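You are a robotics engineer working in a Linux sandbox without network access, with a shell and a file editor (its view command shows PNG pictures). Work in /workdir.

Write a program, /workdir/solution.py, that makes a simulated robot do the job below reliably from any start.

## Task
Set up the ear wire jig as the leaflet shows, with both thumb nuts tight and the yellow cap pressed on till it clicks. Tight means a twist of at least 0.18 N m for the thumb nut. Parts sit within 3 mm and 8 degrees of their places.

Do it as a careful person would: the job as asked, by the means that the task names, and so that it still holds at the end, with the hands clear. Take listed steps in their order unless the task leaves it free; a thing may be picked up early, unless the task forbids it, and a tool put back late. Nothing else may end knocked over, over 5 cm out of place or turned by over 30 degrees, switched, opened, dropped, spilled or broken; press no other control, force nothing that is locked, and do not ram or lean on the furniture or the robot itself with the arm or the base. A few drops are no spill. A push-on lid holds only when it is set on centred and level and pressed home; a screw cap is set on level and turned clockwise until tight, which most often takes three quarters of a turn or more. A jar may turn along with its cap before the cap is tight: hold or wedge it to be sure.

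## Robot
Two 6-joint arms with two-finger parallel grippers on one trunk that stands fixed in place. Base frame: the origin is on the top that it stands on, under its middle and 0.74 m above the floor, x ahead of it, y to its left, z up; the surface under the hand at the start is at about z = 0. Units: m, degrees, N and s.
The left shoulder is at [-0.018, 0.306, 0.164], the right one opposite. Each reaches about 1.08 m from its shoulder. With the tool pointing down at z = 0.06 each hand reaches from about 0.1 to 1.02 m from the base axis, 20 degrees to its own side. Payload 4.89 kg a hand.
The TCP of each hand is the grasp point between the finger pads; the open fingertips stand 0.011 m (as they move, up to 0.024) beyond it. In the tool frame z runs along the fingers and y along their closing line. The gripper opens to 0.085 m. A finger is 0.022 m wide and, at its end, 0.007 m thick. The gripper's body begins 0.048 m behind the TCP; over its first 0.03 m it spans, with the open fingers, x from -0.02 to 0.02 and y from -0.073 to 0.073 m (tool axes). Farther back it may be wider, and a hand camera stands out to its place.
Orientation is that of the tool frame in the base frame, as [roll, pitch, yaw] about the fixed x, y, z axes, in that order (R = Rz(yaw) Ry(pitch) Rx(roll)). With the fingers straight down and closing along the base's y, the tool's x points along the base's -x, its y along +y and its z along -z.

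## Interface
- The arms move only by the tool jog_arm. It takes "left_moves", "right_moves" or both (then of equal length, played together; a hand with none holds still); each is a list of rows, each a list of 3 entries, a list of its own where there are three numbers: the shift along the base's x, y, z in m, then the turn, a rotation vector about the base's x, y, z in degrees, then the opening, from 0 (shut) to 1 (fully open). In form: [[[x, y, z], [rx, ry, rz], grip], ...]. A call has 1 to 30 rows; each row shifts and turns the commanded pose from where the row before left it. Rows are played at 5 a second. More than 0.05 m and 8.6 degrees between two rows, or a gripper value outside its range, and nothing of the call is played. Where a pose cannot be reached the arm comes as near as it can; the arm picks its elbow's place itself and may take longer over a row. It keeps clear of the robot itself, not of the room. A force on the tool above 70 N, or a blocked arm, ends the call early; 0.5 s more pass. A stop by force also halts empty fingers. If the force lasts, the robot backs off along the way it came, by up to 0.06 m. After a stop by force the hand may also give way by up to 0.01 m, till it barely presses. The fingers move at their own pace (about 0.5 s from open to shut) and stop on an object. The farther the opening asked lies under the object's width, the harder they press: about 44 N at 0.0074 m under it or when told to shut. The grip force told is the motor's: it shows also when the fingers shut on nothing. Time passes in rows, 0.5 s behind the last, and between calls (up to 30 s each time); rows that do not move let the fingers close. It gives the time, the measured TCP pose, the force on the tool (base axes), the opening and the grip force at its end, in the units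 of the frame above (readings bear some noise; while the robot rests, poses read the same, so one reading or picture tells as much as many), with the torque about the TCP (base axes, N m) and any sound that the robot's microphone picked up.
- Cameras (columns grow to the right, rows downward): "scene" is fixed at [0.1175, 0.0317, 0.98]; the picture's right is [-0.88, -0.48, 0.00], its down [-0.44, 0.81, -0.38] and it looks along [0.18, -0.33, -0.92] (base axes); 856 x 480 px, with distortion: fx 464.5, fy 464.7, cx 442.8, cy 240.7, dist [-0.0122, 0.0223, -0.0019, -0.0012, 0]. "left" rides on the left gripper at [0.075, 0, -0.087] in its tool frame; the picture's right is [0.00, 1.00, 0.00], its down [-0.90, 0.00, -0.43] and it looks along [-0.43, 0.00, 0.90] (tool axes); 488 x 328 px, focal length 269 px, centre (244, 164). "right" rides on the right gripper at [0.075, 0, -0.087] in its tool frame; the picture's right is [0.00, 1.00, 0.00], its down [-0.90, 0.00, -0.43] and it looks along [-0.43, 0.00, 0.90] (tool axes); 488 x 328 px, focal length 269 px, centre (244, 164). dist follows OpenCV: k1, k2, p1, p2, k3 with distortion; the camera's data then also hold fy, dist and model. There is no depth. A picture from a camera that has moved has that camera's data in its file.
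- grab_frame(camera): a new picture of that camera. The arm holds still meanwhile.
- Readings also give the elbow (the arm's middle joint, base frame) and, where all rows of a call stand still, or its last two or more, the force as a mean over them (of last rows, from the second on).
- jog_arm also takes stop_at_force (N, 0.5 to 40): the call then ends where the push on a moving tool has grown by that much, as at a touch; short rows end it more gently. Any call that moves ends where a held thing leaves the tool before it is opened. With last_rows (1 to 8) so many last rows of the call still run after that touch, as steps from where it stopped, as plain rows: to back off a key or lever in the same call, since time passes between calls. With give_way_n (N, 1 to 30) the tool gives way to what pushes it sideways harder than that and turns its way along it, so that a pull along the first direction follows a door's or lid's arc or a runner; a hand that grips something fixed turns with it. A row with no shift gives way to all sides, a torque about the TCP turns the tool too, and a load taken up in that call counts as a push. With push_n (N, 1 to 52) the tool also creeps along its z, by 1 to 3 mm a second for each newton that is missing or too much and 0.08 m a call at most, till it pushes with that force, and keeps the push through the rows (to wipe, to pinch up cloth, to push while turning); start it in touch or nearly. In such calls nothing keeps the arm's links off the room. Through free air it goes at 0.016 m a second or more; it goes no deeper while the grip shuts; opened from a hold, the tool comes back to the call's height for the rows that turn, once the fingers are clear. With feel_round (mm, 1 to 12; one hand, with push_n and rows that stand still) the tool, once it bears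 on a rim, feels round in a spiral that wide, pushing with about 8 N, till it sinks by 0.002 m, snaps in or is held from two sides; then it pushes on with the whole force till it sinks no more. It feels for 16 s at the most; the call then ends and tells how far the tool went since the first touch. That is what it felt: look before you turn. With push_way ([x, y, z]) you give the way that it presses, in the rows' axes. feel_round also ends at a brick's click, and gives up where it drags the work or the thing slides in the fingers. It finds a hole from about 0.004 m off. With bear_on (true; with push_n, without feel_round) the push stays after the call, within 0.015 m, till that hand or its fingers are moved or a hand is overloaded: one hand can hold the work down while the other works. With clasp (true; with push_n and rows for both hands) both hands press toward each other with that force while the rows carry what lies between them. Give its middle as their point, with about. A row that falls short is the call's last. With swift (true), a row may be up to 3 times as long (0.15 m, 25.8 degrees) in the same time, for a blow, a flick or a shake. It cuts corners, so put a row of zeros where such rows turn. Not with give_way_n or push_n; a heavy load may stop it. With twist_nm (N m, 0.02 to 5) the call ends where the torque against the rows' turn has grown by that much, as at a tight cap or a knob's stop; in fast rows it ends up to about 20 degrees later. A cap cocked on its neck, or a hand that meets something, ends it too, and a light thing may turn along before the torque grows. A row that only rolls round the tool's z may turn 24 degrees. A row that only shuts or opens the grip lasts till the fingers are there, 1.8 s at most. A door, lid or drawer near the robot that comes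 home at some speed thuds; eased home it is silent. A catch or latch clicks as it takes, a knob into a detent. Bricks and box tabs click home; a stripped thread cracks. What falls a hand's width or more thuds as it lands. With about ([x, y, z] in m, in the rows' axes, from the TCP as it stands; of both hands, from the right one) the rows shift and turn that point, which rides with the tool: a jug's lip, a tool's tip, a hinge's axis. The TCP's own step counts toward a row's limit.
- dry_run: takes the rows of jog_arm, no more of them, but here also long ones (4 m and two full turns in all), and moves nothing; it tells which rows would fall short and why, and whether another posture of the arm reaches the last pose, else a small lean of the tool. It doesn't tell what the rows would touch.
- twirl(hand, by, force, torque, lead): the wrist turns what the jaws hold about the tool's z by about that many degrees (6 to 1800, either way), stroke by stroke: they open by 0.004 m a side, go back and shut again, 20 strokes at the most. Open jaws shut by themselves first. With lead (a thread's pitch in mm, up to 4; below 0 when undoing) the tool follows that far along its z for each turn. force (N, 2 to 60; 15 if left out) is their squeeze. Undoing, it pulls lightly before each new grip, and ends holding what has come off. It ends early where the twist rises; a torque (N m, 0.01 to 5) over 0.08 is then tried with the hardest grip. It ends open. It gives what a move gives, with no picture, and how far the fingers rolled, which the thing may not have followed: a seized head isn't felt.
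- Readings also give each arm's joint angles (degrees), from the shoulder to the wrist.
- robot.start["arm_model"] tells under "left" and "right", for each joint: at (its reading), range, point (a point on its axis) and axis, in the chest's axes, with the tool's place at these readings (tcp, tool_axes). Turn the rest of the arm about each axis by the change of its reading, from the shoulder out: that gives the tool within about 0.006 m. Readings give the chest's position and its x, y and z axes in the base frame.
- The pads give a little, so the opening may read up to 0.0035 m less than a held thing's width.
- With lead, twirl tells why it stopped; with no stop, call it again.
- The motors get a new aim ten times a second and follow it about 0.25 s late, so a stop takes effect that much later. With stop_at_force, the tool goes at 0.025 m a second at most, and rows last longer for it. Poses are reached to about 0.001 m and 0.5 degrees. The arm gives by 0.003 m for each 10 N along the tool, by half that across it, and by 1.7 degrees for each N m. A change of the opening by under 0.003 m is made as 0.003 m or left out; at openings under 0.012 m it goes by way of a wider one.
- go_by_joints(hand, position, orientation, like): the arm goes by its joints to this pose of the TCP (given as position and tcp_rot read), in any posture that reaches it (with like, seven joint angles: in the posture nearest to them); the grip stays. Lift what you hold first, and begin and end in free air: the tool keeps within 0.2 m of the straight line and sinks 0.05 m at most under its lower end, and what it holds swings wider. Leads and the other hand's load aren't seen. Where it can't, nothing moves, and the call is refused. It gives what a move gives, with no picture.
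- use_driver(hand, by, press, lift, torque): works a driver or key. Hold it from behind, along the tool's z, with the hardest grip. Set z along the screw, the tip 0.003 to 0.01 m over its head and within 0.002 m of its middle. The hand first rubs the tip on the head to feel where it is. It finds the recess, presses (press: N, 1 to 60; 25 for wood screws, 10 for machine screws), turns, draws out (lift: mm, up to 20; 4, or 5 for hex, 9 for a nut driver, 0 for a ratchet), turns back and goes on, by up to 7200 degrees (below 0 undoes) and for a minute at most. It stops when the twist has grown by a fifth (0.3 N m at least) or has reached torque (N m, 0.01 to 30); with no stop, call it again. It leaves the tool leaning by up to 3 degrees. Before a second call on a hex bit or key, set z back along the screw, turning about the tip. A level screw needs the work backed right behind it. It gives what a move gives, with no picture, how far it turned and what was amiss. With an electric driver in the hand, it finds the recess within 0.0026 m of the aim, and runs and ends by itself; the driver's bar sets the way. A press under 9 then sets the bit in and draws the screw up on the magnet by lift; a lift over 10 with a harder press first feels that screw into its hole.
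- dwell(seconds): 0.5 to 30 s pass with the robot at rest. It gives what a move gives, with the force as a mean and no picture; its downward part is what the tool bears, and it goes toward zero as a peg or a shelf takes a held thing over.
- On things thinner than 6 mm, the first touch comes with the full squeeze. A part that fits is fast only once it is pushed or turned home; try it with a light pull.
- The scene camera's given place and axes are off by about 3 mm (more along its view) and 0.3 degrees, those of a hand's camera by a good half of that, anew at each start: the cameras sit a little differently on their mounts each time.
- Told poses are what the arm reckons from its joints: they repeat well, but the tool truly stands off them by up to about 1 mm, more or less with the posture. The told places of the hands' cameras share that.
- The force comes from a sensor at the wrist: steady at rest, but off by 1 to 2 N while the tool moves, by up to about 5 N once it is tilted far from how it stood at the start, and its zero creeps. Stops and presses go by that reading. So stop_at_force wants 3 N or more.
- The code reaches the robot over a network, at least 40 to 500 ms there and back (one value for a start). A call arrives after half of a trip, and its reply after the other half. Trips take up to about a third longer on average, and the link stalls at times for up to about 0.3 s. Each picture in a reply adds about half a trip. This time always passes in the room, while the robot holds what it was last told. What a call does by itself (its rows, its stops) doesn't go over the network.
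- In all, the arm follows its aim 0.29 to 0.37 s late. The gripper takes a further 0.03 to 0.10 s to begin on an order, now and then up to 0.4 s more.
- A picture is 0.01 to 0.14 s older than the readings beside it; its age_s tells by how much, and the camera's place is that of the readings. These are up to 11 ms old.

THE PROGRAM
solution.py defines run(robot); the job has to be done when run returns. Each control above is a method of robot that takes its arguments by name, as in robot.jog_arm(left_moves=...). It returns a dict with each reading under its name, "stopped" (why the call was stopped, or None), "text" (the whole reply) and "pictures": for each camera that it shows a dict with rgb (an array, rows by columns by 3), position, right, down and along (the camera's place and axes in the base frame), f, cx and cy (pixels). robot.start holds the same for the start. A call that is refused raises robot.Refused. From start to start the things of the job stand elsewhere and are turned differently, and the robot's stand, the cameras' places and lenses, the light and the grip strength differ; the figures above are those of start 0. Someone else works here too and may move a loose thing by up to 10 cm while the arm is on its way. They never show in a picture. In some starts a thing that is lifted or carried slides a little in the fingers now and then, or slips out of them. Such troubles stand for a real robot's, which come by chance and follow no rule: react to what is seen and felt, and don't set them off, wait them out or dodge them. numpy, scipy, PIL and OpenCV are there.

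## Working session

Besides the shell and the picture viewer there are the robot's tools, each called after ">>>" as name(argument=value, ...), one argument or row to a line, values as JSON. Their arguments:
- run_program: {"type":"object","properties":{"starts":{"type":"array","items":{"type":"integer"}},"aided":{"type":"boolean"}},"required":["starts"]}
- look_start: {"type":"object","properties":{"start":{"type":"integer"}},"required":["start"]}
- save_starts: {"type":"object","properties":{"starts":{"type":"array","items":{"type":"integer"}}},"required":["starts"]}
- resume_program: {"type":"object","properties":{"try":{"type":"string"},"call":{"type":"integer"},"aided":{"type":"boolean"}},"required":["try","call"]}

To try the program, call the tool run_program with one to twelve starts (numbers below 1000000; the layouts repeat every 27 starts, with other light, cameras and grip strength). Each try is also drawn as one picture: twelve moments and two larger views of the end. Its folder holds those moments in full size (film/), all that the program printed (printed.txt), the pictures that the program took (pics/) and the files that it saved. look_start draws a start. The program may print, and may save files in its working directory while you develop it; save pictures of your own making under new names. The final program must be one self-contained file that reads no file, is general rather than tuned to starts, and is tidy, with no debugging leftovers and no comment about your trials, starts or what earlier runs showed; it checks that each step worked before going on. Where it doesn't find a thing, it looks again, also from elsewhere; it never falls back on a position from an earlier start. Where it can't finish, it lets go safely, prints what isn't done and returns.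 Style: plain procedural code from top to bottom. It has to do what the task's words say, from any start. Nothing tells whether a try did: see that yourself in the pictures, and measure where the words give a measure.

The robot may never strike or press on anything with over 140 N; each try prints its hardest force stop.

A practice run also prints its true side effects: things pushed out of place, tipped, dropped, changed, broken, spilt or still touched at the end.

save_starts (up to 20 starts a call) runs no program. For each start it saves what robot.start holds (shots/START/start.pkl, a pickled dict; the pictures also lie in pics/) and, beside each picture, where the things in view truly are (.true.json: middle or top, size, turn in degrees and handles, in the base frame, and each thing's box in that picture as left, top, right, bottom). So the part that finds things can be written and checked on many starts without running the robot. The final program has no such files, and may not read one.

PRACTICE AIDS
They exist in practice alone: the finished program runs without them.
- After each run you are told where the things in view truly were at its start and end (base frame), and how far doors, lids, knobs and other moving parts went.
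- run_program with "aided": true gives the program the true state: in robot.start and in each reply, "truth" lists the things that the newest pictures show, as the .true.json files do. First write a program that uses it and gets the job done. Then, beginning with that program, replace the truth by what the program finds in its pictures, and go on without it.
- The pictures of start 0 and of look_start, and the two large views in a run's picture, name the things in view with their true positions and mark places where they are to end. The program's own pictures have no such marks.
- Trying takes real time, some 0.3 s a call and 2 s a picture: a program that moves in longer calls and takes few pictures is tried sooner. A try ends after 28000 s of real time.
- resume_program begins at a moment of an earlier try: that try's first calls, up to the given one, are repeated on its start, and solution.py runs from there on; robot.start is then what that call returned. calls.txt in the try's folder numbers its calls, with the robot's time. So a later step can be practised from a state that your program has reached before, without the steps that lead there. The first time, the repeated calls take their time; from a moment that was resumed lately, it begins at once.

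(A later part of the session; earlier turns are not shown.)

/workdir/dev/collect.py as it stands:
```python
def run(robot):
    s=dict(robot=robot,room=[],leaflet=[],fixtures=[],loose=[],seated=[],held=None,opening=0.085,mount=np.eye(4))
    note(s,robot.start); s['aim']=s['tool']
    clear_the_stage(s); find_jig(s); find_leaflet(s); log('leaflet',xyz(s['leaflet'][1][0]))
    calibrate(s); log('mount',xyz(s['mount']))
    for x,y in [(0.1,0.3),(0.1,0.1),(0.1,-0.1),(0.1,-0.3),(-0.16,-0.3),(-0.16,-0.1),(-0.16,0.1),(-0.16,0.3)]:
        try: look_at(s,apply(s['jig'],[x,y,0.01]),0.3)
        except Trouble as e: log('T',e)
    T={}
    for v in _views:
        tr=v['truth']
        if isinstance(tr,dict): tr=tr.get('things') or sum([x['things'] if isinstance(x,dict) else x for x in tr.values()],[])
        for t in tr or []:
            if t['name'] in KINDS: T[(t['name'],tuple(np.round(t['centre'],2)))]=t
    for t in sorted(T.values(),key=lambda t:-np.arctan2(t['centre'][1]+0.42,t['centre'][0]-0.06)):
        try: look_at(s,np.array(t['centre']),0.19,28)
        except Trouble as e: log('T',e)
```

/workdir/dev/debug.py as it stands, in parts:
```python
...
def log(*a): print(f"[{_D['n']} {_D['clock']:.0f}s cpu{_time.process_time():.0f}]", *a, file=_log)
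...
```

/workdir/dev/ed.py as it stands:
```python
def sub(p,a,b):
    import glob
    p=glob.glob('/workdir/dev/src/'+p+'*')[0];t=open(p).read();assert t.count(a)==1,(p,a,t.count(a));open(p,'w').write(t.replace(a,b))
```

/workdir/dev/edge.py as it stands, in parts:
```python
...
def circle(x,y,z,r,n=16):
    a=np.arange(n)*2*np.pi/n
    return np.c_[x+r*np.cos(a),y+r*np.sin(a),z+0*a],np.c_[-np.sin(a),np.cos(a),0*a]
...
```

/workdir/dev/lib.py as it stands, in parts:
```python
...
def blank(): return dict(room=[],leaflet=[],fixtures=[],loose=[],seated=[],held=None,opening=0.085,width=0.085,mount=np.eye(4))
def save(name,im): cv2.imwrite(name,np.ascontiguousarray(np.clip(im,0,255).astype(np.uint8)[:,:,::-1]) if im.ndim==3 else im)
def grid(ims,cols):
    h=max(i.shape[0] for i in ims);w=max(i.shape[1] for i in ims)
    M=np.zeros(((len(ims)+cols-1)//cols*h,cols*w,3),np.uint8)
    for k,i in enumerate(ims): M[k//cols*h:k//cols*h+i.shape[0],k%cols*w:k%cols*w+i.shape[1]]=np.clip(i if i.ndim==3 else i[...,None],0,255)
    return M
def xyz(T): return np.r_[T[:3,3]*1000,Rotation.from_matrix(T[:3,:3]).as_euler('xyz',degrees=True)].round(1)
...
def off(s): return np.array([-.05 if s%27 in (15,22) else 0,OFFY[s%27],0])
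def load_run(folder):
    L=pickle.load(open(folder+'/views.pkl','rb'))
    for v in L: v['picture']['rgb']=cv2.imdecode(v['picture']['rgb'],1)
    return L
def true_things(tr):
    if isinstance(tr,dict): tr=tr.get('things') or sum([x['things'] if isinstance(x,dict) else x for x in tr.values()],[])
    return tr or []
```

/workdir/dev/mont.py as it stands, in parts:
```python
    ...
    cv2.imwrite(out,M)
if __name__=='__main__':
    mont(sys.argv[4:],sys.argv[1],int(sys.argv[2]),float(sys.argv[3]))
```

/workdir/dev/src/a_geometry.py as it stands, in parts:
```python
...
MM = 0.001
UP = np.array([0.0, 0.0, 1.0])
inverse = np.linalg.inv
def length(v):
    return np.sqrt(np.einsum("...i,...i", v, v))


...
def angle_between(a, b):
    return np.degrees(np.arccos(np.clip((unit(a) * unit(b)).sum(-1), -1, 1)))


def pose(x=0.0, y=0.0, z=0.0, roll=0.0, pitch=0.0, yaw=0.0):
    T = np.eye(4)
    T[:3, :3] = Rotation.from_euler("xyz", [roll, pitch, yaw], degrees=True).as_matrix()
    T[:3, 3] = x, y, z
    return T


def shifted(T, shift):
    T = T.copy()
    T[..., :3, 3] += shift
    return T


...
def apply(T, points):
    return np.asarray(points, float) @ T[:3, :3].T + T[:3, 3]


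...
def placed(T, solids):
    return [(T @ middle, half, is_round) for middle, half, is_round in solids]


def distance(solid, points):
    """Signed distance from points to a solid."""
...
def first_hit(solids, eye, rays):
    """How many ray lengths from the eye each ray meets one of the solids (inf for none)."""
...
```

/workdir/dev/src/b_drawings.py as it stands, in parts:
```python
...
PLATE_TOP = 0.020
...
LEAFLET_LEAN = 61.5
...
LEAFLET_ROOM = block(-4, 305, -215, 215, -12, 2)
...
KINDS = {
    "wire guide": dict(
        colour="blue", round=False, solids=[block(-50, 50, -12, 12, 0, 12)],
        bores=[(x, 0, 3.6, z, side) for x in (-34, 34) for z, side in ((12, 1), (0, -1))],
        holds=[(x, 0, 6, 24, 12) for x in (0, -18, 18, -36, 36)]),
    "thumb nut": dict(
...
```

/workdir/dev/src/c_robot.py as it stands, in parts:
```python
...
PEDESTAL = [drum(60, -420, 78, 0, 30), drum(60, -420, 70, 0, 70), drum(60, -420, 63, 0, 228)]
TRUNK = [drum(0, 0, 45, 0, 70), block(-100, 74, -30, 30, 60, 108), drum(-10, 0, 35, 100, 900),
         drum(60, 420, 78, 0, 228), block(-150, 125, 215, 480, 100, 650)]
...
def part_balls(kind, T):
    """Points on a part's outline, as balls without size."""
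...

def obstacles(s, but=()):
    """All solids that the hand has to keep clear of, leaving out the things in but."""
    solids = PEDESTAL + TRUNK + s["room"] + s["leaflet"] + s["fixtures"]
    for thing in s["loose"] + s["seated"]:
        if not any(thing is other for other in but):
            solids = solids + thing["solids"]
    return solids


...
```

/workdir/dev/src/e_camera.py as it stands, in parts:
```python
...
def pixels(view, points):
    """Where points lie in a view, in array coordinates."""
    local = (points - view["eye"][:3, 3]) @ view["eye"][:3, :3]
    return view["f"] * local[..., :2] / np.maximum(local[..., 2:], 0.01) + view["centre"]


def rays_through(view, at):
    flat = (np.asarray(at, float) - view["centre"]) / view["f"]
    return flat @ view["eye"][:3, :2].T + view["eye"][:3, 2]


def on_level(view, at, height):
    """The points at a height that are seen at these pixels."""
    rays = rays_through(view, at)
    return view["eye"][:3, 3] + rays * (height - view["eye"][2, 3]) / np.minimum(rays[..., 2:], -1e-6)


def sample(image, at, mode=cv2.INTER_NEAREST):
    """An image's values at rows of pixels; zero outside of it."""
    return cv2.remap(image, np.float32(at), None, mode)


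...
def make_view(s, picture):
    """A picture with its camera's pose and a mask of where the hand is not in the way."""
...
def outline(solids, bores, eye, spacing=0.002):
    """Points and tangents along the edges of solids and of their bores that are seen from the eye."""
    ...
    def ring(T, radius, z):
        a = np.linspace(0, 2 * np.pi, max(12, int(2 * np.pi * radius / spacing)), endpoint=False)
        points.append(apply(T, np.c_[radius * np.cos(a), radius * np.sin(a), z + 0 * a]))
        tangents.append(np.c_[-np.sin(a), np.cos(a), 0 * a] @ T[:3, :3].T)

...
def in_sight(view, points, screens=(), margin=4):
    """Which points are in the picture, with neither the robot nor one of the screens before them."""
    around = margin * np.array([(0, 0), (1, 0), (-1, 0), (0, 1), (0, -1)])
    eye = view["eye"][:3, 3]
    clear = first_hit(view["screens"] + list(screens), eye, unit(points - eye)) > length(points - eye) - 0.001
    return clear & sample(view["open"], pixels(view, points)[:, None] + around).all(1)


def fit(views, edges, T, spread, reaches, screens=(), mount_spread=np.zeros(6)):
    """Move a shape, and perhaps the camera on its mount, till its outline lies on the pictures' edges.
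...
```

```bash
cd /workdir && cat >> dev/lib.py <<'E'
DATA=sorted(glob.glob('/workdir/runs/01[1-3]_start*'),key=lambda f:int(f.split('start')[1])%27)
def dataset(folder):
    """state, views (calibrated), merged truth"""
    L=load_run(folder); s=blank(); s.update(L[-1]['s']); views=[]; T={}
    for v in L:
        w=make_view(dict(s,tool=v['s']['tool'],width=v['s']['width']),v['picture']); w['n']=v['n']; w['truth']=true_things(v['truth']); views.append(w)
        for t in w['truth']:
            if not any(u['name']==t['name'] and length(np.array(u['centre'])-t['centre'])<0.004 for u in T.values()): T[len(T)]=t
    return s,views,list(T.values())
E
cat > /tmp/t.py <<'E'
exec(open('/workdir/dev/lib.py').read())
ims=[]
for f in DATA:
    n=int(f.split('start')[1]);s,V,T=dataset(f)
    LT=s['leaflet'][0][0]@inverse(LEAFLET_ROOM[0])
    tl=[t for t in T if t['name']=='leaflet' and t['centre'][1]-off(n)[1]<0.1]
    c=apply(LT@pose(pitch=LEAFLET_LEAN),[0.095,0,0])
    print(n%27,xyz(shifted(s['jig'],-off(n)))[[0,1,5]],xyz(s['mount']),sum(t['name'] in KINDS for t in T),tl and (((c-tl[0]['centre'])[:2]*1000).round(),(xyz(LT)[5]-90-tl[0]['yaw']).round(1)),os.popen(f'grep -c "dry\\| T " {f}/log.txt').read().strip())
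    x,y=np.mgrid[0.11:0:-0.0007,-0.01:-0.21:-0.0007]
    ims.append(sample(V[1]['image'],pixels(V[1],apply(LT,np.dstack([x,y,0*x]))),cv2.INTER_CUBIC))
save('dev/m1.png',grid(ims,6))
E
python /tmp/t.py
```

```text
0 [ 329.8 -280.1    0.1] [-1.4  0.7  0.6 -0.1 -0.1 -0. ] 11 (array([-0.,  1.]), np.float64(-0.3)) 0
1 [ 330.4 -279.7    0. ] [-2.3  1.3 -0.1  0.3 -0.  -0. ] 11 (array([3., 3.]), np.float64(-0.2)) 0
2 [ 330.3 -280.    -0.1] [ 0.9  2.6  1.1 -0.  -0.1  0.1] 11 (array([-1., -0.]), np.float64(0.2)) 0
3 [ 330.3 -280.    -0. ] [-1.5  1.2  1.5  0.  -0.2 -0.1] 11 (array([1., 4.]), np.float64(-0.4)) 0
4 [ 330.4 -279.9   -0. ] [-0.1 -1.1  4.   0.   0.  -0. ] 11 (array([4., 2.]), np.float64(-0.1)) 0
5 [ 330.7 -280.1    0.4] [-0.2  1.4  0.8  0.   0.1 -0.1] 13 (array([1., 0.]), np.float64(0.5)) 0
6 [ 329.5 -279.5   -0.1] [-1.6  0.1  3.5 -0.3  0.1  0. ] 11 (array([-3.,  1.]), np.float64(0.4)) 0
7 [ 330.8 -279.9   -0. ] [-0.9  1.1  1.3 -0.2  0.   0.1] 11 (array([-1.,  0.]), np.float64(0.4)) 0
8 [ 330.1 -280.5    0.5] [ 0.3 -1.2 -1.3 -0.2 -0.2 -0.1] 11 (array([3., 0.]), np.float64(0.1)) 0
9 [ 330.1 -280.    -0.1] [-0.9 -1.6 -0.7 -0.1 -0.1 -0. ] 11 (array([3., 2.]), np.float64(-0.1)) 0
10 [ 330.3 -280.2    0.2] [-2.1  0.3  1.7 -0.   0.2 -0.1] 11 (array([1., 1.]), np.float64(-0.4)) 0
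11 [ 331.3 -279.8    0. ] [-3.1 -0.2  1.4  0.1 -0.1 -0.1] 11 (array([2., 3.]), np.float64(-0.2)) 0
12 [ 330.  -279.5    0.1] [ 0.1  2.8  0.2 -0.   0.1  0.1] 11 (array([-1., -1.]), np.float64(0.5)) 0
13 [ 330.2 -280.2    0. ] [-1.  -0.9 -3.6 -0.1  0.1 -0. ] 11 (array([ 3., -0.]), np.float64(0.0)) 0
14 [ 330.5 -280.2    0. ] [-0.4  0.6 -1.9  0.1 -0.2 -0. ] 11 (array([3., 1.]), np.float64(0.2)) 0
15 [ 330.4 -279.5    0. ] [-3.1 -0.2 -0.   0.2  0.2  0.1] 11 (array([3., 1.]), np.float64(-0.2)) 0
16 [ 330.2 -280.5    0.1] [-1.7 -1.  -2.6 -0.1 -0.  -0.1] 11 (array([3., 1.]), np.float64(0.3)) 0
17 [ 330.8 -280.7   -0.2] [-1.7  0.7 -1.1  0.1  0.  -0.1] 11 (array([ 2., -1.]), np.float64(0.2)) 0
18 [ 330.2 -279.8    0.1] [ 0.5 -0.6  0.2 -0.1 -0.1  0. ] 11 (array([2., 0.]), np.float64(-0.3)) 0
19 [ 330.4 -280.    -0. ] [-2.1  0.6 -0.1 -0.3 -0.1  0. ] 11 (array([-0.,  2.]), np.float64(-0.4)) 0
20 [ 330.1 -279.5    0.1] [-1.4  1.   1.6 -0.   0.3  0.1] 11 (array([ 0., -1.]), np.float64(-0.4)) 0
21 [ 330.4 -279.9    0.1] [-2.2  1.4  1.1 -0.2  0.1 -0. ] 11 (array([-2.,  2.]), np.float64(-0.2)) 0
22 [ 330.4 -280.    -0.1] [-0.7  0.2  1.6 -0.1 -0.2  0.1] 12 (array([0., 1.]), np.float64(-0.3)) 0
23 [ 330.1 -279.9    0.3] [-2.2  2.   1.8 -0.1  0.  -0.1] 11 (array([-2.,  2.]), np.float64(0.4)) 0
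24 [ 330.7 -279.8    0.1] [-1.5  2.2  0.1  0.1 -0.1  0. ] 11 (array([2., 3.]), np.float64(0.0)) 0
25 [ 330.  -279.8   -0.2] [-3.3  0.1 -2.4 -0.1 -0.1  0.1] 11 (array([2., 4.]), np.float64(-0.2)) 0
26 [ 330.7 -280.5    0.2] [-2.6  0.5 -1.5  0.   0.1 -0.1] 12 (array([3., 0.]), np.float64(-0.1)) 0
```

View /workdir/dev/m1.png

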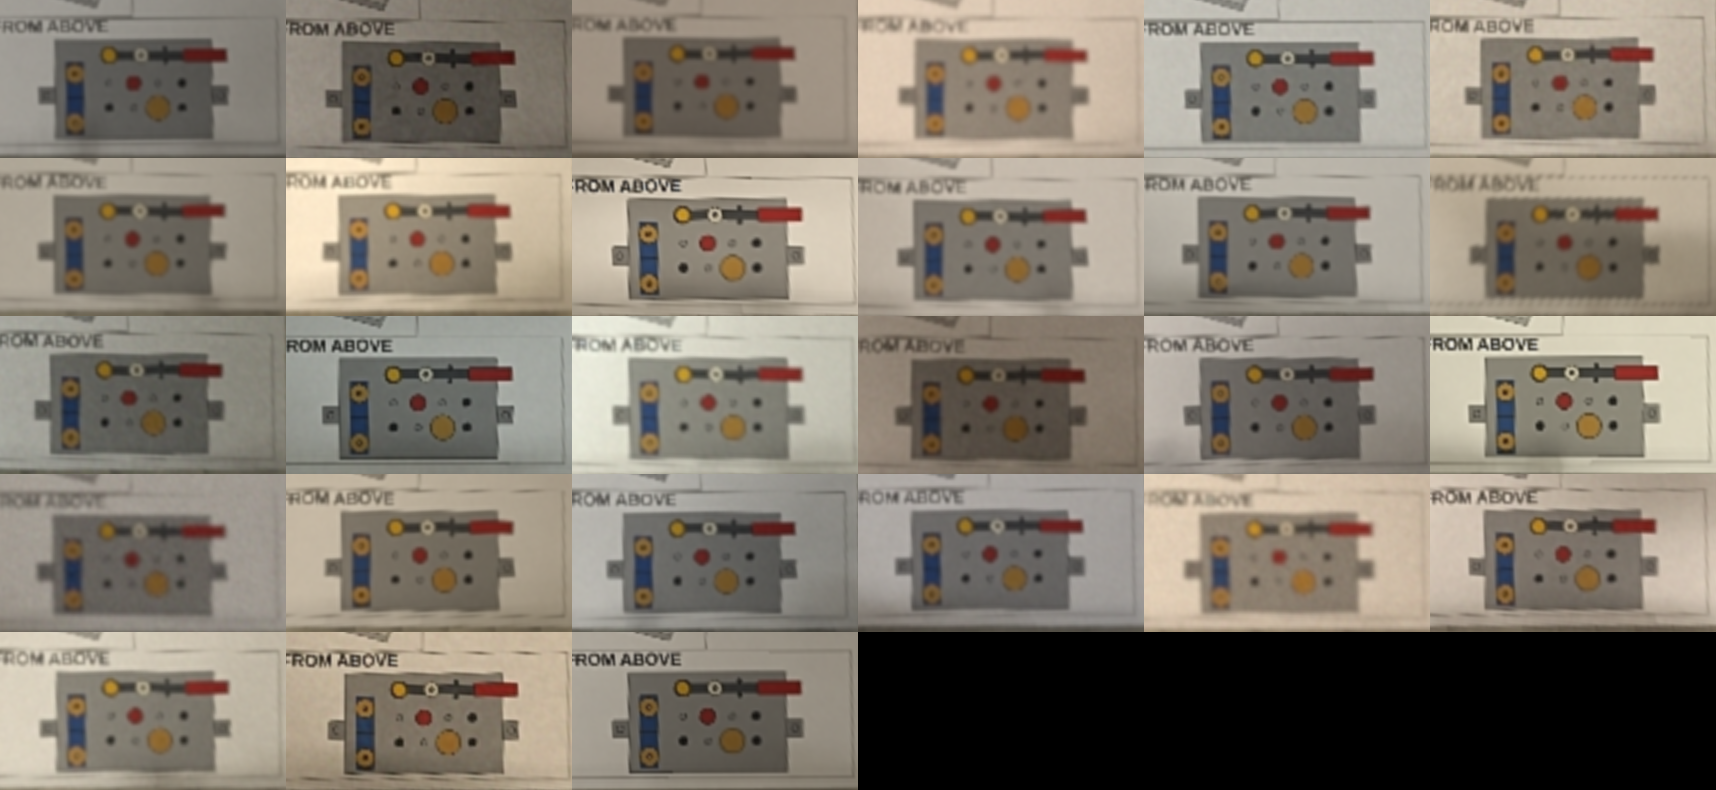

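```bash
cd /workdir; cat > /tmp/t.py <<'E'
exec(open('/workdir/dev/lib.py').read())
rows={k:[] for k in ['thumb nut','pivot cap','nylon roller','ladybird eye','stop peg','ladybird spot','small former','large former']}
rng=np.random.default_rng(0)
for f in DATA:
    s,V,T=dataset(f)
    for k in rows:
        c=[(v,t) for v in V[7:] for t in v['truth'] if t['name']==k and in_sight(v,np.array([t['centre']]),margin=15)[0] and length(v['eye'][:3,3]-t['centre'])<0.37]
        for i in rng.permutation(len(c))[:2]:
            v,t=c[i];p=np.array(t['centre']);r=0.03/((p-v['eye'][:3,3])@v['eye'][:3,2])*269
            y,x=np.mgrid[-r:r:72j,-r:r:72j]
            rows[k].append(sample(v['image'],pixels(v,p)+np.dstack([x,y]),cv2.INTER_CUBIC))
save('dev/m1.png',np.vstack([grid(r,27) for r in rows.values()]))
E
python /tmp/t.py
```

```text
(no output)
```

View /workdir/dev/m1.png

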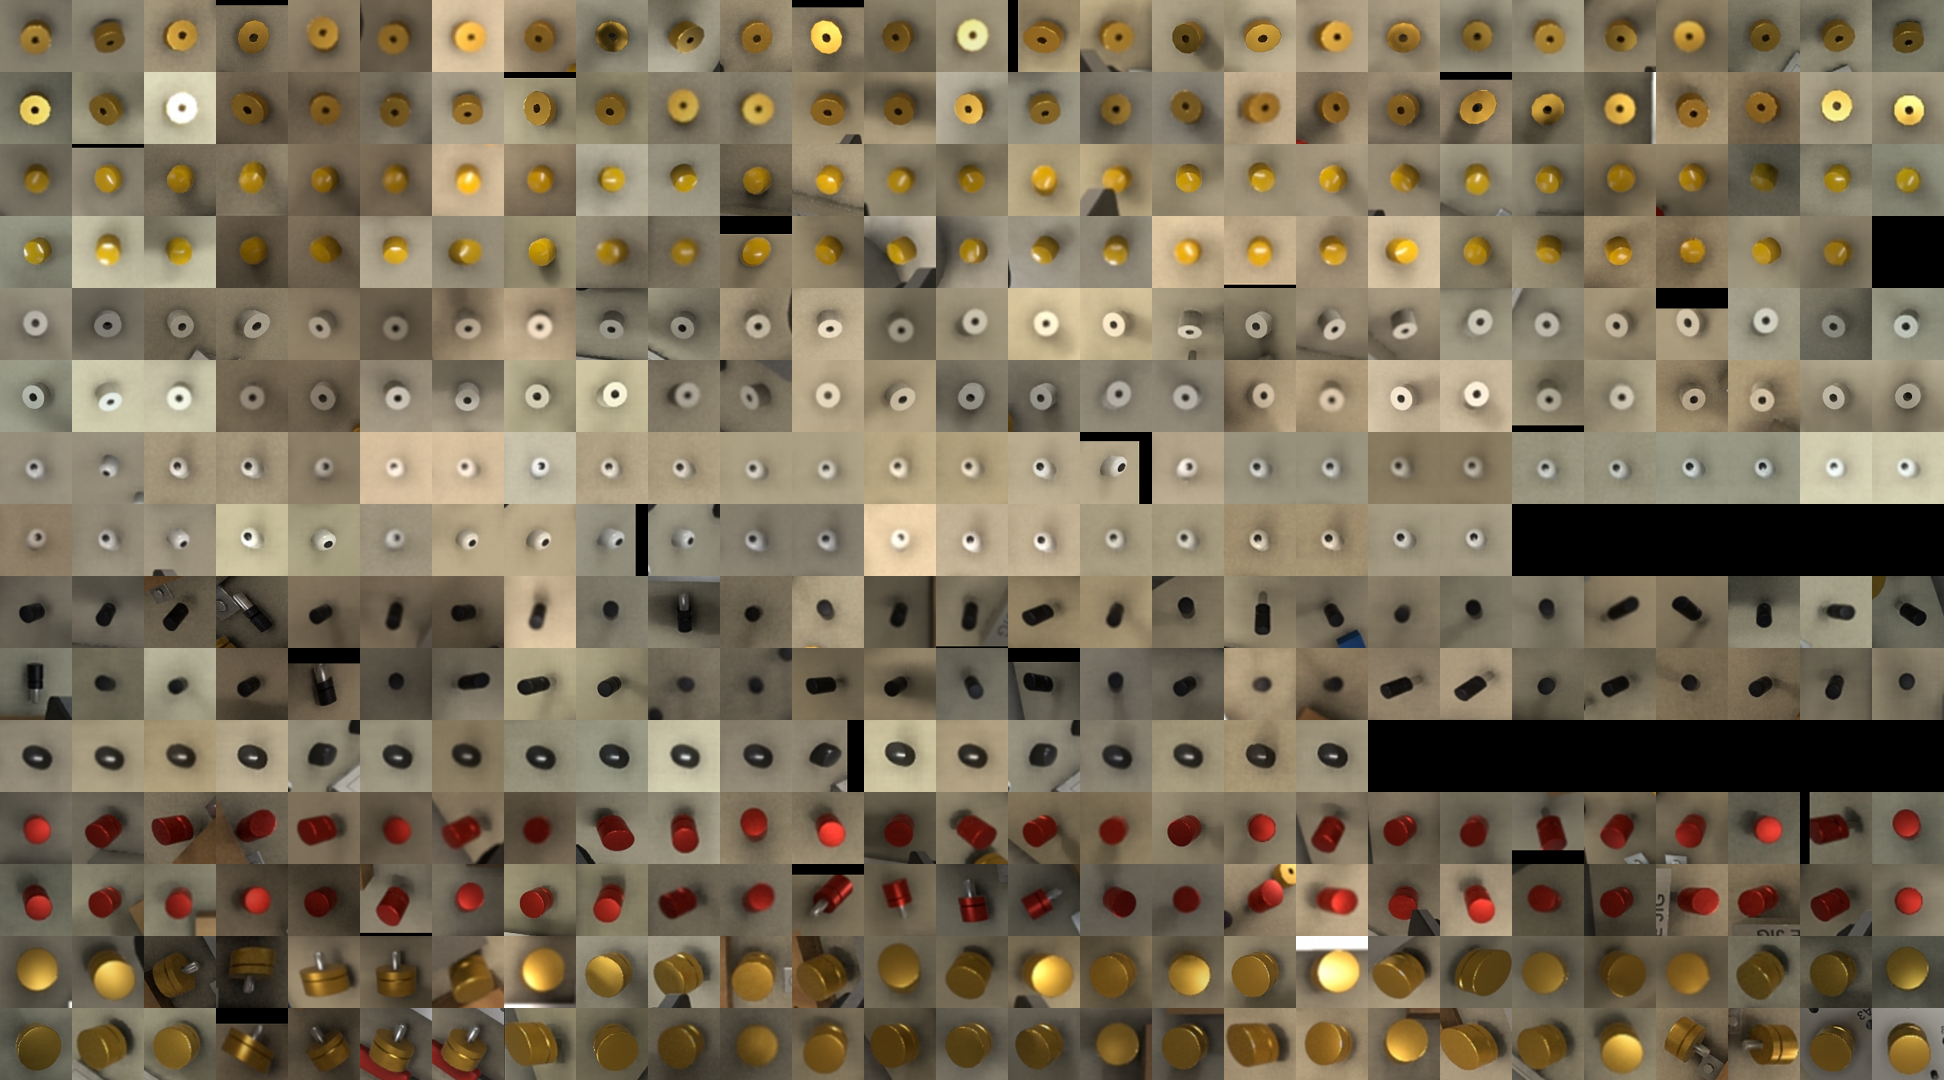

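```bash
cd /workdir && cat > /tmp/t.py <<'E'
exec(open('/workdir/dev/lib.py').read())
S={}
def add(k,v): S.setdefault(k,[]).append(v)
for f in DATA:
    s,V,T=dataset(f)
    for v in V[7::2]:
        y,x=np.mgrid[0:328:2,0:488:2];R=rays_through(v,np.dstack([x,y]));e=v['eye'][:3,3]
        im=v['image'][::2,::2];op=cv2.erode(v['open'],np.ones((7,7)))[::2,::2]>0
        d=first_hit(s['room'][:1],e,R);o=first_hit(v['screens']+s['leaflet']+s['room'][1:],e,R);fx=first_hit(s['fixtures'],e,R)
        b=op&(d<o)&(d<fx)
        ref=np.median(im[b],0);w=(im+2)/(ref+2)
        def feats(m): return np.median(np.c_[w[m].mean(1),w[m][:,1]/w[m][:,0],w[m][:,2]/w[m][:,1]],0)
        add('ref',ref)
        for k,m in (('plate',first_hit(s['fixtures'][:1],e,R)<o),('rack',first_hit(s['fixtures'][1:2],e,R)<o),('shadow',b&(w.mean(2)<0.6))):
            if (m&op).sum()>200: add(k,feats(m&op))
        for t in v['truth']:
            if t['name'] in KINDS and t['tilt']==0 and t['name']!='bending lever':
                P=pose(*t['centre'][:2],t['foot_top_z'][0],yaw=t['yaw'])
                m=(first_hit(placed(P,KINDS[t['name']]['solids'][:1]),e,R)<np.minimum(o,fx))&op
                if m.sum()>20:
                    add(t['name'],feats(m));ring=(cv2.dilate(np.uint8(m),np.ones((9,9)))>0)&~(cv2.dilate(np.uint8(m),np.ones((3,3)))>0)&b
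                    if ring.any() and t['name'] in('nylon roller','stop peg'): add(t['name']+' rel',feats(m)/feats(ring))
for k,v in S.items(): print(k,len(v),*np.percentile(v,[1,10,50,90,99],axis=0).T.round(2))
E
python /tmp/t.py
```

```text
ref 270 [ 78.9   97.36 130.44 173.31 208.73] [ 73.69  88.63 119.66 158.93 187.07] [ 60.84  72.93  97.62 130.75 153.62]
plate 197 [0.59 0.69 0.93 1.41 2.08] [1.   1.03 1.05 1.07 1.09] [1.   1.09 1.12 1.16 1.18]
shadow 267 [0.34 0.41 0.5  0.54 0.56] [0.23 0.65 0.99 1.04 2.07] [0.48 0.96 0.99 1.1  1.98]
thumb nut 148 [0.36 0.48 0.65 1.18 1.59] [0.78 0.8  0.82 0.88 1.01] [0.39 0.44 0.48 0.58 0.77]
pivot cap 63 [0.55 0.63 0.76 0.87 1.07] [0.81 0.83 0.84 0.86 0.87] [0.19 0.25 0.34 0.43 0.48]
rack 123 [0.43 0.57 0.76 0.91 1.01] [0.79 0.8  0.81 0.83 0.93] [0.72 0.75 0.78 0.82 0.91]
large former 53 [0.34 0.5  0.64 0.84 1.34] [0.79 0.8  0.81 0.84 0.93] [0.37 0.41 0.45 0.49 0.58]
small former 72 [0.26 0.28 0.37 0.58 0.84] [0.22 0.24 0.26 0.3  0.32] [0.71 0.76 0.83 0.91 0.94]
stop peg 187 [0.13 0.16 0.21 0.33 0.43] [0.94 0.97 0.99 1.02 1.03] [0.97 0.99 1.03 1.1  1.23]
stop peg rel 187 [0.15 0.17 0.23 0.35 0.43] [0.94 0.97 0.99 1.01 1.03] [0.97 1.   1.03 1.09 1.22]
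wire guide 95 [0.62 0.73 0.92 1.1  1.38] [0.99 1.   1.01 1.02 1.02] [0.96 0.99 1.   1.02 1.03]
nylon roller 72 [0.71 0.91 1.2  1.41 1.55] [1.   1.02 1.03 1.04 1.05] [1.01 1.04 1.07 1.08 1.1 ]
nylon roller rel 72 [0.84 1.01 1.34 1.5  1.57] [1.   1.01 1.03 1.03 1.04] [1.02 1.05 1.07 1.08 1.09]
```

```bash
cd /workdir && cat > dev/src/g_parts.py <<'E'
# ---------------------------------------------------------------- finding the parts

RESTING = np.array([0.003, 0.003, 0.0003, 0.01, 0.01, 0.2])
LEANING = np.array([0.003, 0.003, 0.003, 0.2, 0.2, 0.2])


def thing_at(kind, T, score=1.0):
    return dict(kind=kind, pose=T, solids=placed(T, KINDS[kind]["solids"]), score=score)


def middle_of(thing):
    return thing["solids"][0][0][:3, 3]


def grown(solids, by):
    return [(T, half + by, is_round) for T, half, is_round in solids]


def paint(s, view):
    """Add masks to a view: where loose parts can show, the bare bench, and each of the parts' colours."""
    height, width = view["open"].shape
    rays = rays_through(view, np.mgrid[1.5:width:4, 1.5:height:4].T)
    screens = view["screens"] + s["leaflet"] + s["room"][1:] + sum((t["solids"] for t in s["seated"]), [])
    bench, fixtures, screens = (first_hit(solids, view["eye"][:3, 3], rays)
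                                for solids in (s["room"][:1], s["fixtures"], screens))
    for name, mask in (("free", np.minimum(bench, fixtures) < screens), ("bare", bench < np.minimum(fixtures, screens))):
        mask = cv2.resize(np.uint8(mask), (width, height), interpolation=cv2.INTER_NEAREST)
        view[name] = cv2.erode(mask & view["open"], np.ones((7, 7)))
    image = cv2.GaussianBlur(view["image"], (0, 0), 0.6) + 2
    if view["bare"].sum() > 10000:
        s["bench colour"] = np.median(image[view["bare"] > 0], axis=0)
    red, green, blue = np.moveaxis(image / s["bench colour"], 2, 0)
    light = (red + green + blue) / 3
    metre = view["f"] / view["eye"][2, 3]

    def against(operation, size):
        return light / cv2.morphologyEx(light, operation, np.ones((int(size * metre) | 1,) * 2))

    pit = against(cv2.MORPH_CLOSE, 0.009) < 0.62
    grey = (green > 0.72 * red) & (blue > 0.72 * green) & (blue < 1.6 * red)
    view["colours"] = {name: np.uint8(mask) & view["free"] for name, mask in dict(
        blue=(blue > 1.7 * red) & (blue > 0.25),
        red=green < 0.55 * red,
        gold=(blue < 0.65 * green) & (green > 0.62 * red) & ~pit,
        black=grey & (against(cv2.MORPH_CLOSE, 0.028) < 0.55),
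        white=grey & (blue > 0.97 * red) & (against(cv2.MORPH_OPEN, 0.028) > 1.24)).items()}


def likeness(s, thing, views):
    """How well the views show a thing's colour just where it would be: 0 to 1, None if it is out of sight."""
    kind, body = KINDS[thing["kind"]], thing["solids"][:1]
    top = middle_of(thing)[2] + (np.abs(body[0][0][2, :3]) * body[0][1]).max()
    scores, weights = [], []
    for view in views:
        eye = view["eye"][:3, 3]
        if not sample(view["free"], pixels(view, middle_of(thing))[None, None]):
            continue
        across = np.linalg.svd([middle_of(thing) - eye])[2][1:] * (length(body[0][1]) + 0.004)
        spots = middle_of(thing) + np.mgrid[-1:1:40j, -1:1:40j].T @ across
        at, rays = pixels(view, spots), spots - eye
        depth, around = first_hit(body, eye, rays), first_hit(grown(body, 0.004), eye, rays) < np.inf
        inside = depth < np.inf
        hits = eye + np.where(inside, depth, 0)[..., None] * rays
        counted = around & (sample(view["free"], at) > 0) & ~(inside & (first_hit(s["fixtures"][:2], eye, rays) < depth))
        share = (counted & inside).sum() / inside.sum()
        if kind["colour"] == "white":
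            counted &= ~inside | (hits[..., 2] > top - 0.003)
        for x, y, radius, z, _ in kind["bores"]:
            inside &= length(hits - apply(thing["pose"], np.array([x, y, z]) * MM)) > radius * MM
        if share > 0.5:
            coloured = sample(view["colours"][kind["colour"]], at) > 0
            scores.append((counted & inside & coloured).sum() / max(1, (counted & (inside | coloured)).sum()))
            weights.append(share ** 2 / length(middle_of(thing) - eye))
    return np.average(scores, weights=weights) if scores else None


def part_edges(kind):
    drawing = KINDS[kind]
    return lambda eye: outline(drawing["solids"], drawing["bores"], eye, 0.0015 if drawing["round"] else 0.003)


def refined(s, thing, views, spread=RESTING, reaches=(4, 2.5, 1.5)):
    """A thing fitted to the edges in the nearest views, and scored by its edges and its colour."""
    views = [view for view in views if in_sight(view, middle_of(thing)[None], s["room"] + s["leaflet"])[0]]
    views = sorted(views, key=lambda view: length(view["eye"][:3, 3] - middle_of(thing)))[:4]
    T, _, support = fit(views, part_edges(thing["kind"]), thing["pose"], spread, reaches, s["fixtures"][:2])
    thing = thing_at(thing["kind"], T)
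    return dict(thing, score=np.sqrt(support * (likeness(s, thing, views) or 0)))


def rests(kind, yaws):
    """The poses in which a part can rest on a level top at z = 0."""
    if KINDS[kind]["round"]:
        turns = [pose(), pose(pitch=180)] + [pose(pitch=90, yaw=yaw) for yaw in yaws]
    else:
        turns = [pose(roll=roll, yaw=yaw) for roll in (0, 90, -90) for yaw in yaws]
    return [shifted(T, -part_balls(kind, T)[:, 2].min() * UP) for T in turns]


def level_under(s, point):
    solids = s["fixtures"][:2] + sum((thing["solids"] for thing in s["seated"]), [])
    return max(0.0, 0.1 - first_hit(solids, np.r_[point[:2], 0.1], -UP[None])[0])


def identify(s, view, spots, colour, views):
    """The part and pose that best explain the spots of one colour in a view, going by all the views."""
    flat = on_level(view, spots, 0.01)[:, :2]
    x, y = np.linalg.eigh(np.cov(flat.T))[1][:, 1]
    heading, extent = np.degrees(np.arctan2(y, x)), np.ptp(flat @ [x, y])
    guesses = []
    for kind, drawing in KINDS.items():
        if drawing["colour"] != colour or not 0.3 < extent / (2 * length(drawing["solids"][0][1])) < 2.5:
            continue
        for T in rests(kind, heading + np.arange(0, 360, 30 if drawing["round"] else 180)):
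            body = (T @ drawing["solids"][0][0])[:3, 3]
            upright = T[2, 2] > 0.9
            for level, sunk in ((0, 0), (PLATE_TOP, 0), (PLATE_TOP, 0.014), (0.032, 0)):
                middle = on_level(view, spots.mean(0), level - sunk + body[2] * (2 if colour == "white" else 1))
                if abs(level_under(s, middle) - level) < 0.004 and (not sunk or upright and not drawing["bores"]):
                    guess = thing_at(kind, shifted(T, np.r_[middle[:2] - body[:2], level - sunk]))
                    guesses.append((likeness(s, guess, views) or 0, guess))
    guesses.sort(key=lambda guess: -guess[0])
    found = [refined(s, guess, views) for score, guess in guesses[:8] if score > max(0.3, guesses[0][0] - 0.2)]
    return max(found, key=lambda thing: thing["score"] + 0.03 * thing["pose"][2, 2], default=None)


def patches(s, views):
    """The patches of colour in the views, as (view, pixels, colour), the best seen first."""
    found = []
    for view in views:
        inner = cv2.erode(view["free"], np.ones((5, 5)), borderValue=0)
        for colour, mask in view["colours"].items():
            count, labels, stats, centres = cv2.connectedComponentsWithStats(
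                cv2.morphologyEx(mask, cv2.MORPH_OPEN, np.ones((3, 3))))
            for label in range(1, count):
                place = on_level(view, centres[label], 0.01)
                depth = (place - view["eye"][:3, 3]) @ view["eye"][:3, 2]
                if stats[label, 4] * (depth / view["f"]) ** 2 > 9e-5 and length(place - s["jig"][:3, 3]) < 0.56:
                    spots = np.argwhere(labels == label)
                    rank = length(place - view["eye"][:3, 3]) + (not inner[tuple(spots.T)].all())
                    found.append((rank + 2 * (colour in ("black", "white")), view, spots[:, ::-1], colour))
    return [patch[1:] for patch in sorted(found, key=lambda patch: patch[0])]


def covers(things, view, spots):
    solids = grown(sum((thing["solids"] for thing in things), []), 0.003)
    rays = rays_through(view, spots[::len(spots) // 50 + 1])
    return (first_hit(solids, view["eye"][:3, 3], rays) < np.inf).mean() > 0.6


def take_stock(s, views):
    """Bring the list of loose things up to date with new views.  What is no part is kept as a stranger."""
    for view in views:
        paint(s, view)
    scores = [likeness(s, thing, views) for thing in s["loose"]]
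    s["loose"] = [thing for thing, score in zip(s["loose"], scores) if score is None or score > 0.3]
    s["strangers"] = [thing for thing in s["strangers"]
                      if not any(in_sight(view, middle_of(thing)[None], margin=40)[0] for view in views)]
    unknown = []
    for view, spots, colour in patches(s, views):
        if not covers(s["loose"], view, spots):
            thing = identify(s, view, spots, colour, views)
            if thing and thing["score"] > 0.5:
                rivals = [other for other in s["loose"]
                          if min(distance(solid, middle_of(thing)) for solid in other["solids"]) < 0.004]
                if all(thing["score"] > other["score"] for other in rivals):
                    s["loose"] = without(s["loose"], rivals) + [thing]
            elif colour != "white" and view["bare"][tuple(spots.T[::-1])].mean() > 0.9:
                unknown.append((view, spots))
    for view, spots in unknown:
        (x, y), size, yaw = cv2.minAreaRect(np.float32(on_level(view, spots, 0.008)[:, :2] / MM))
        if min(size) > 12 and not covers(s["loose"] + s["strangers"], view, spots):
            s["strangers"].append(dict(solids=[(pose(x * MM, y * MM, 0.007, yaw=yaw), np.r_[size, 14] * MM / 2, False)]))


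E
python - <<'E'
exec(open('/workdir/dev/ed.py').read())
sub('c_','''    solids = PEDESTAL + TRUNK + s["room"] + s["leaflet"] + s["fixtures"]
    for thing in s["loose"] + s["seated"]:
        if not any(thing is other for other in but):
            solids = solids + thing["solids"]
    return solids
''','''    things = without(s["loose"] + s["strangers"] + s["seated"], but)
    return sum((thing["solids"] for thing in things), PEDESTAL + TRUNK + s["room"] + s["leaflet"] + s["fixtures"])
''')
sub('c_','def obstacles(','''def without(things, but):
    return [thing for thing in things if not any(thing is other for other in but)]


def obstacles(''')
E
sed -i "s/loose=\[\],seated/loose=[],strangers=[],seated/" dev/lib.py dev/collect.py
cat > dev/t_survey.py <<'E'
exec(open('/workdir/dev/lib.py').read())
def centre(t):
    P=part_balls(t['kind'],np.eye(4))[:,:3];return apply(t['pose'],(P.min(0)+P.max(0))/2)
def report(s,T):
    out=[];used=set();lo=1
    for t in T:
        if t['name'] not in KINDS: continue
        c=[(length(centre(u)-t['centre']),i) for i,u in enumerate(s['loose']) if u['kind']==t['name']]
        d,i=min(c,default=(9,0))
        if d>0.02: out.append(f"MISS {t['name']} {t['centre']} t{t['tilt']}");continue
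        u=s['loose'][i];used.add(i);tilt=angle_between(u['pose'][:3,2],UP);lo=min(lo,u['score'])
        if d>0.003 or abs(tilt-t['tilt'])>15 or u['score']<0.65: out.append(f"off {t['name']} {d*1000:.1f} tilt {tilt:.0f}/{t['tilt']} {u['score']:.2f}")
    for i,u in enumerate(s['loose']):
        if i not in used:
            t=min(T,key=lambda t:length(centre(u)-t['centre']))
            out.append(f"FALSE {u['kind']} {u['score']:.2f} "+(t['name'] if length(centre(u)-t['centre'])<0.03 else str(xyz(inverse(s['jig'])@u['pose'])[:3].round())))
    return f'low {lo:.2f} strangers {len(s["strangers"])} '+'; '.join(out)
if __name__=='__main__':
  for k in (map(int,sys.argv[1:]) if sys.argv[1:] else range(27)):
    s,V,T=dataset(DATA[k]);t=time.time();take_stock(s,V[2:15]);print(k,f'{time.time()-t:.0f}s',report(s,T),flush=True)
E
export OMP_NUM_THREADS=1; python dev/t_survey.py 0 1 2 3 4 5
```

```text
0 13s low 0.63 strangers 5 off pivot cap 1.5 tilt 0/0 0.63; FALSE nylon roller 0.53 [  59. -247.   10.]; FALSE stop peg 0.53 ladybird head; FALSE nylon roller 0.54 [206. 509.  10.]
1 16s low 0.59 strangers 3 off large former 1.3 tilt 91/90 0.63; off pivot cap 1.6 tilt 0/0 0.59; FALSE nylon roller 0.61 stop peg; FALSE stop peg 0.54 stop peg; FALSE nylon roller 0.53 ladybird eye; FALSE stop peg 0.58 ladybird head; FALSE nylon roller 0.50 ladybird eye; FALSE stop peg 0.56 [158. 477.   0.]; FALSE nylon roller 0.57 [211. 500.  10.]; FALSE nylon roller 0.52 stop peg
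2 12s low 0.59 strangers 2 off large former 13.3 tilt 90/90 0.75; MISS bending lever [0.136, -0.258, 0.013] t0; off pivot cap 1.5 tilt 0/0 0.59; FALSE nylon roller 0.53 ladybird head; FALSE stop peg 0.52 ladybird head
3 13s low 0.52 strangers 7 off pivot cap 1.3 tilt 0/0 0.52; FALSE nylon roller 0.51 [205. 509.  10.]; FALSE nylon roller 0.52 [  64. -258.   10.]
4 12s low 0.53 strangers 2 off wire guide 5.1 tilt 0/0 0.53; off pivot cap 1.5 tilt 0/0 0.63; FALSE nylon roller 0.56 ladybird eye
5 14s low 0.51 strangers 5 off pivot cap 1.9 tilt 0/0 0.51; MISS wire guide [0.14, 0.084, 0.006] t0; MISS wire guide [0.126, 0.097, 0.006] t0; FALSE nylon roller 0.59 [  -8. -124.   10.]; FALSE nylon roller 0.52 [208. 508.  10.]; FALSE stop peg 0.51 [179. 556.   6.]; FALSE nylon roller 0.51 [  64. -258.   10.]
```

```bash
cd /workdir && cat >> dev/lib.py <<'E'
def crop(v,p,r=0.03,n=160,things=(),image=None):
    rr=r/((p-v['eye'][:3,3])@v['eye'][:3,2])*v['f'];y,x=np.mgrid[-rr:rr:n*1j,-rr:rr:n*1j];c=pixels(v,p)
    im=np.clip(sample(v['image'] if image is None else image,c+np.dstack([x,y]),cv2.INTER_CUBIC),0,255)
    if image is None: im=np.clip(im*150/max(60,np.median(im)),0,255)
    im=np.ascontiguousarray(im.astype(np.uint8))
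    for t in things:
        P,_=part_edges(t['kind'])(apply(inverse(t['pose']),v['eye'][:3,3]))
        for q in (pixels(v,apply(t['pose'],P))-c+rr)/(2*rr)*(n-1): cv2.circle(im,(int(round(q[0])),int(round(q[1]))),1,(0,255,255),-1)
    return im
E
cat > /tmp/t.py <<'E'
exec(open('/workdir/dev/lib.py').read())
rows={k:[] for k in ['pivot cap','thumb nut','nylon roller','stop peg','small former','large former']}
for k in (8,13,17,23,25,1,5,19):
    s,V,T=dataset(DATA[k])
    for v in V[2:]: paint(s,v)
    for name in rows:
        t=[t for t in T if t['name']==name][0];p=np.array(t['centre'])
        if t['tilt']: 
            th=max([refined(s,thing_at(name,shifted(R,np.r_[p[:2]-apply(R,[0,0,.017])[:2],0])),V[2:]) for R in rests(name,range(0,360,20))[2:]],key=lambda t:t['score'])
        else: th=refined(s,thing_at(name,pose(*p[:2])),V[2:])
        vs=[v for v in V[2:] if in_sight(v,p[None],margin=25)[0]]
        v=min(vs,key=lambda v:length(v['eye'][:3,3]-p)-0.002*angle_between(v['eye'][:3,3]-p,UP))
        im=crop(v,p,0.02 if name in('pivot cap','thumb nut','nylon roller') else 0.03,240,[th]);cv2.putText(im,f"{th['score']:.2f} {likeness(s,th,[v]):.2f}",(3,14),0,0.5,(255,255,255));rows[name].append(im)
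save('dev/m1.png',np.vstack([grid(r,8) for r in rows.values()]))
E
OMP_NUM_THREADS=1 python /tmp/t.py
```

```text
(no output)
```

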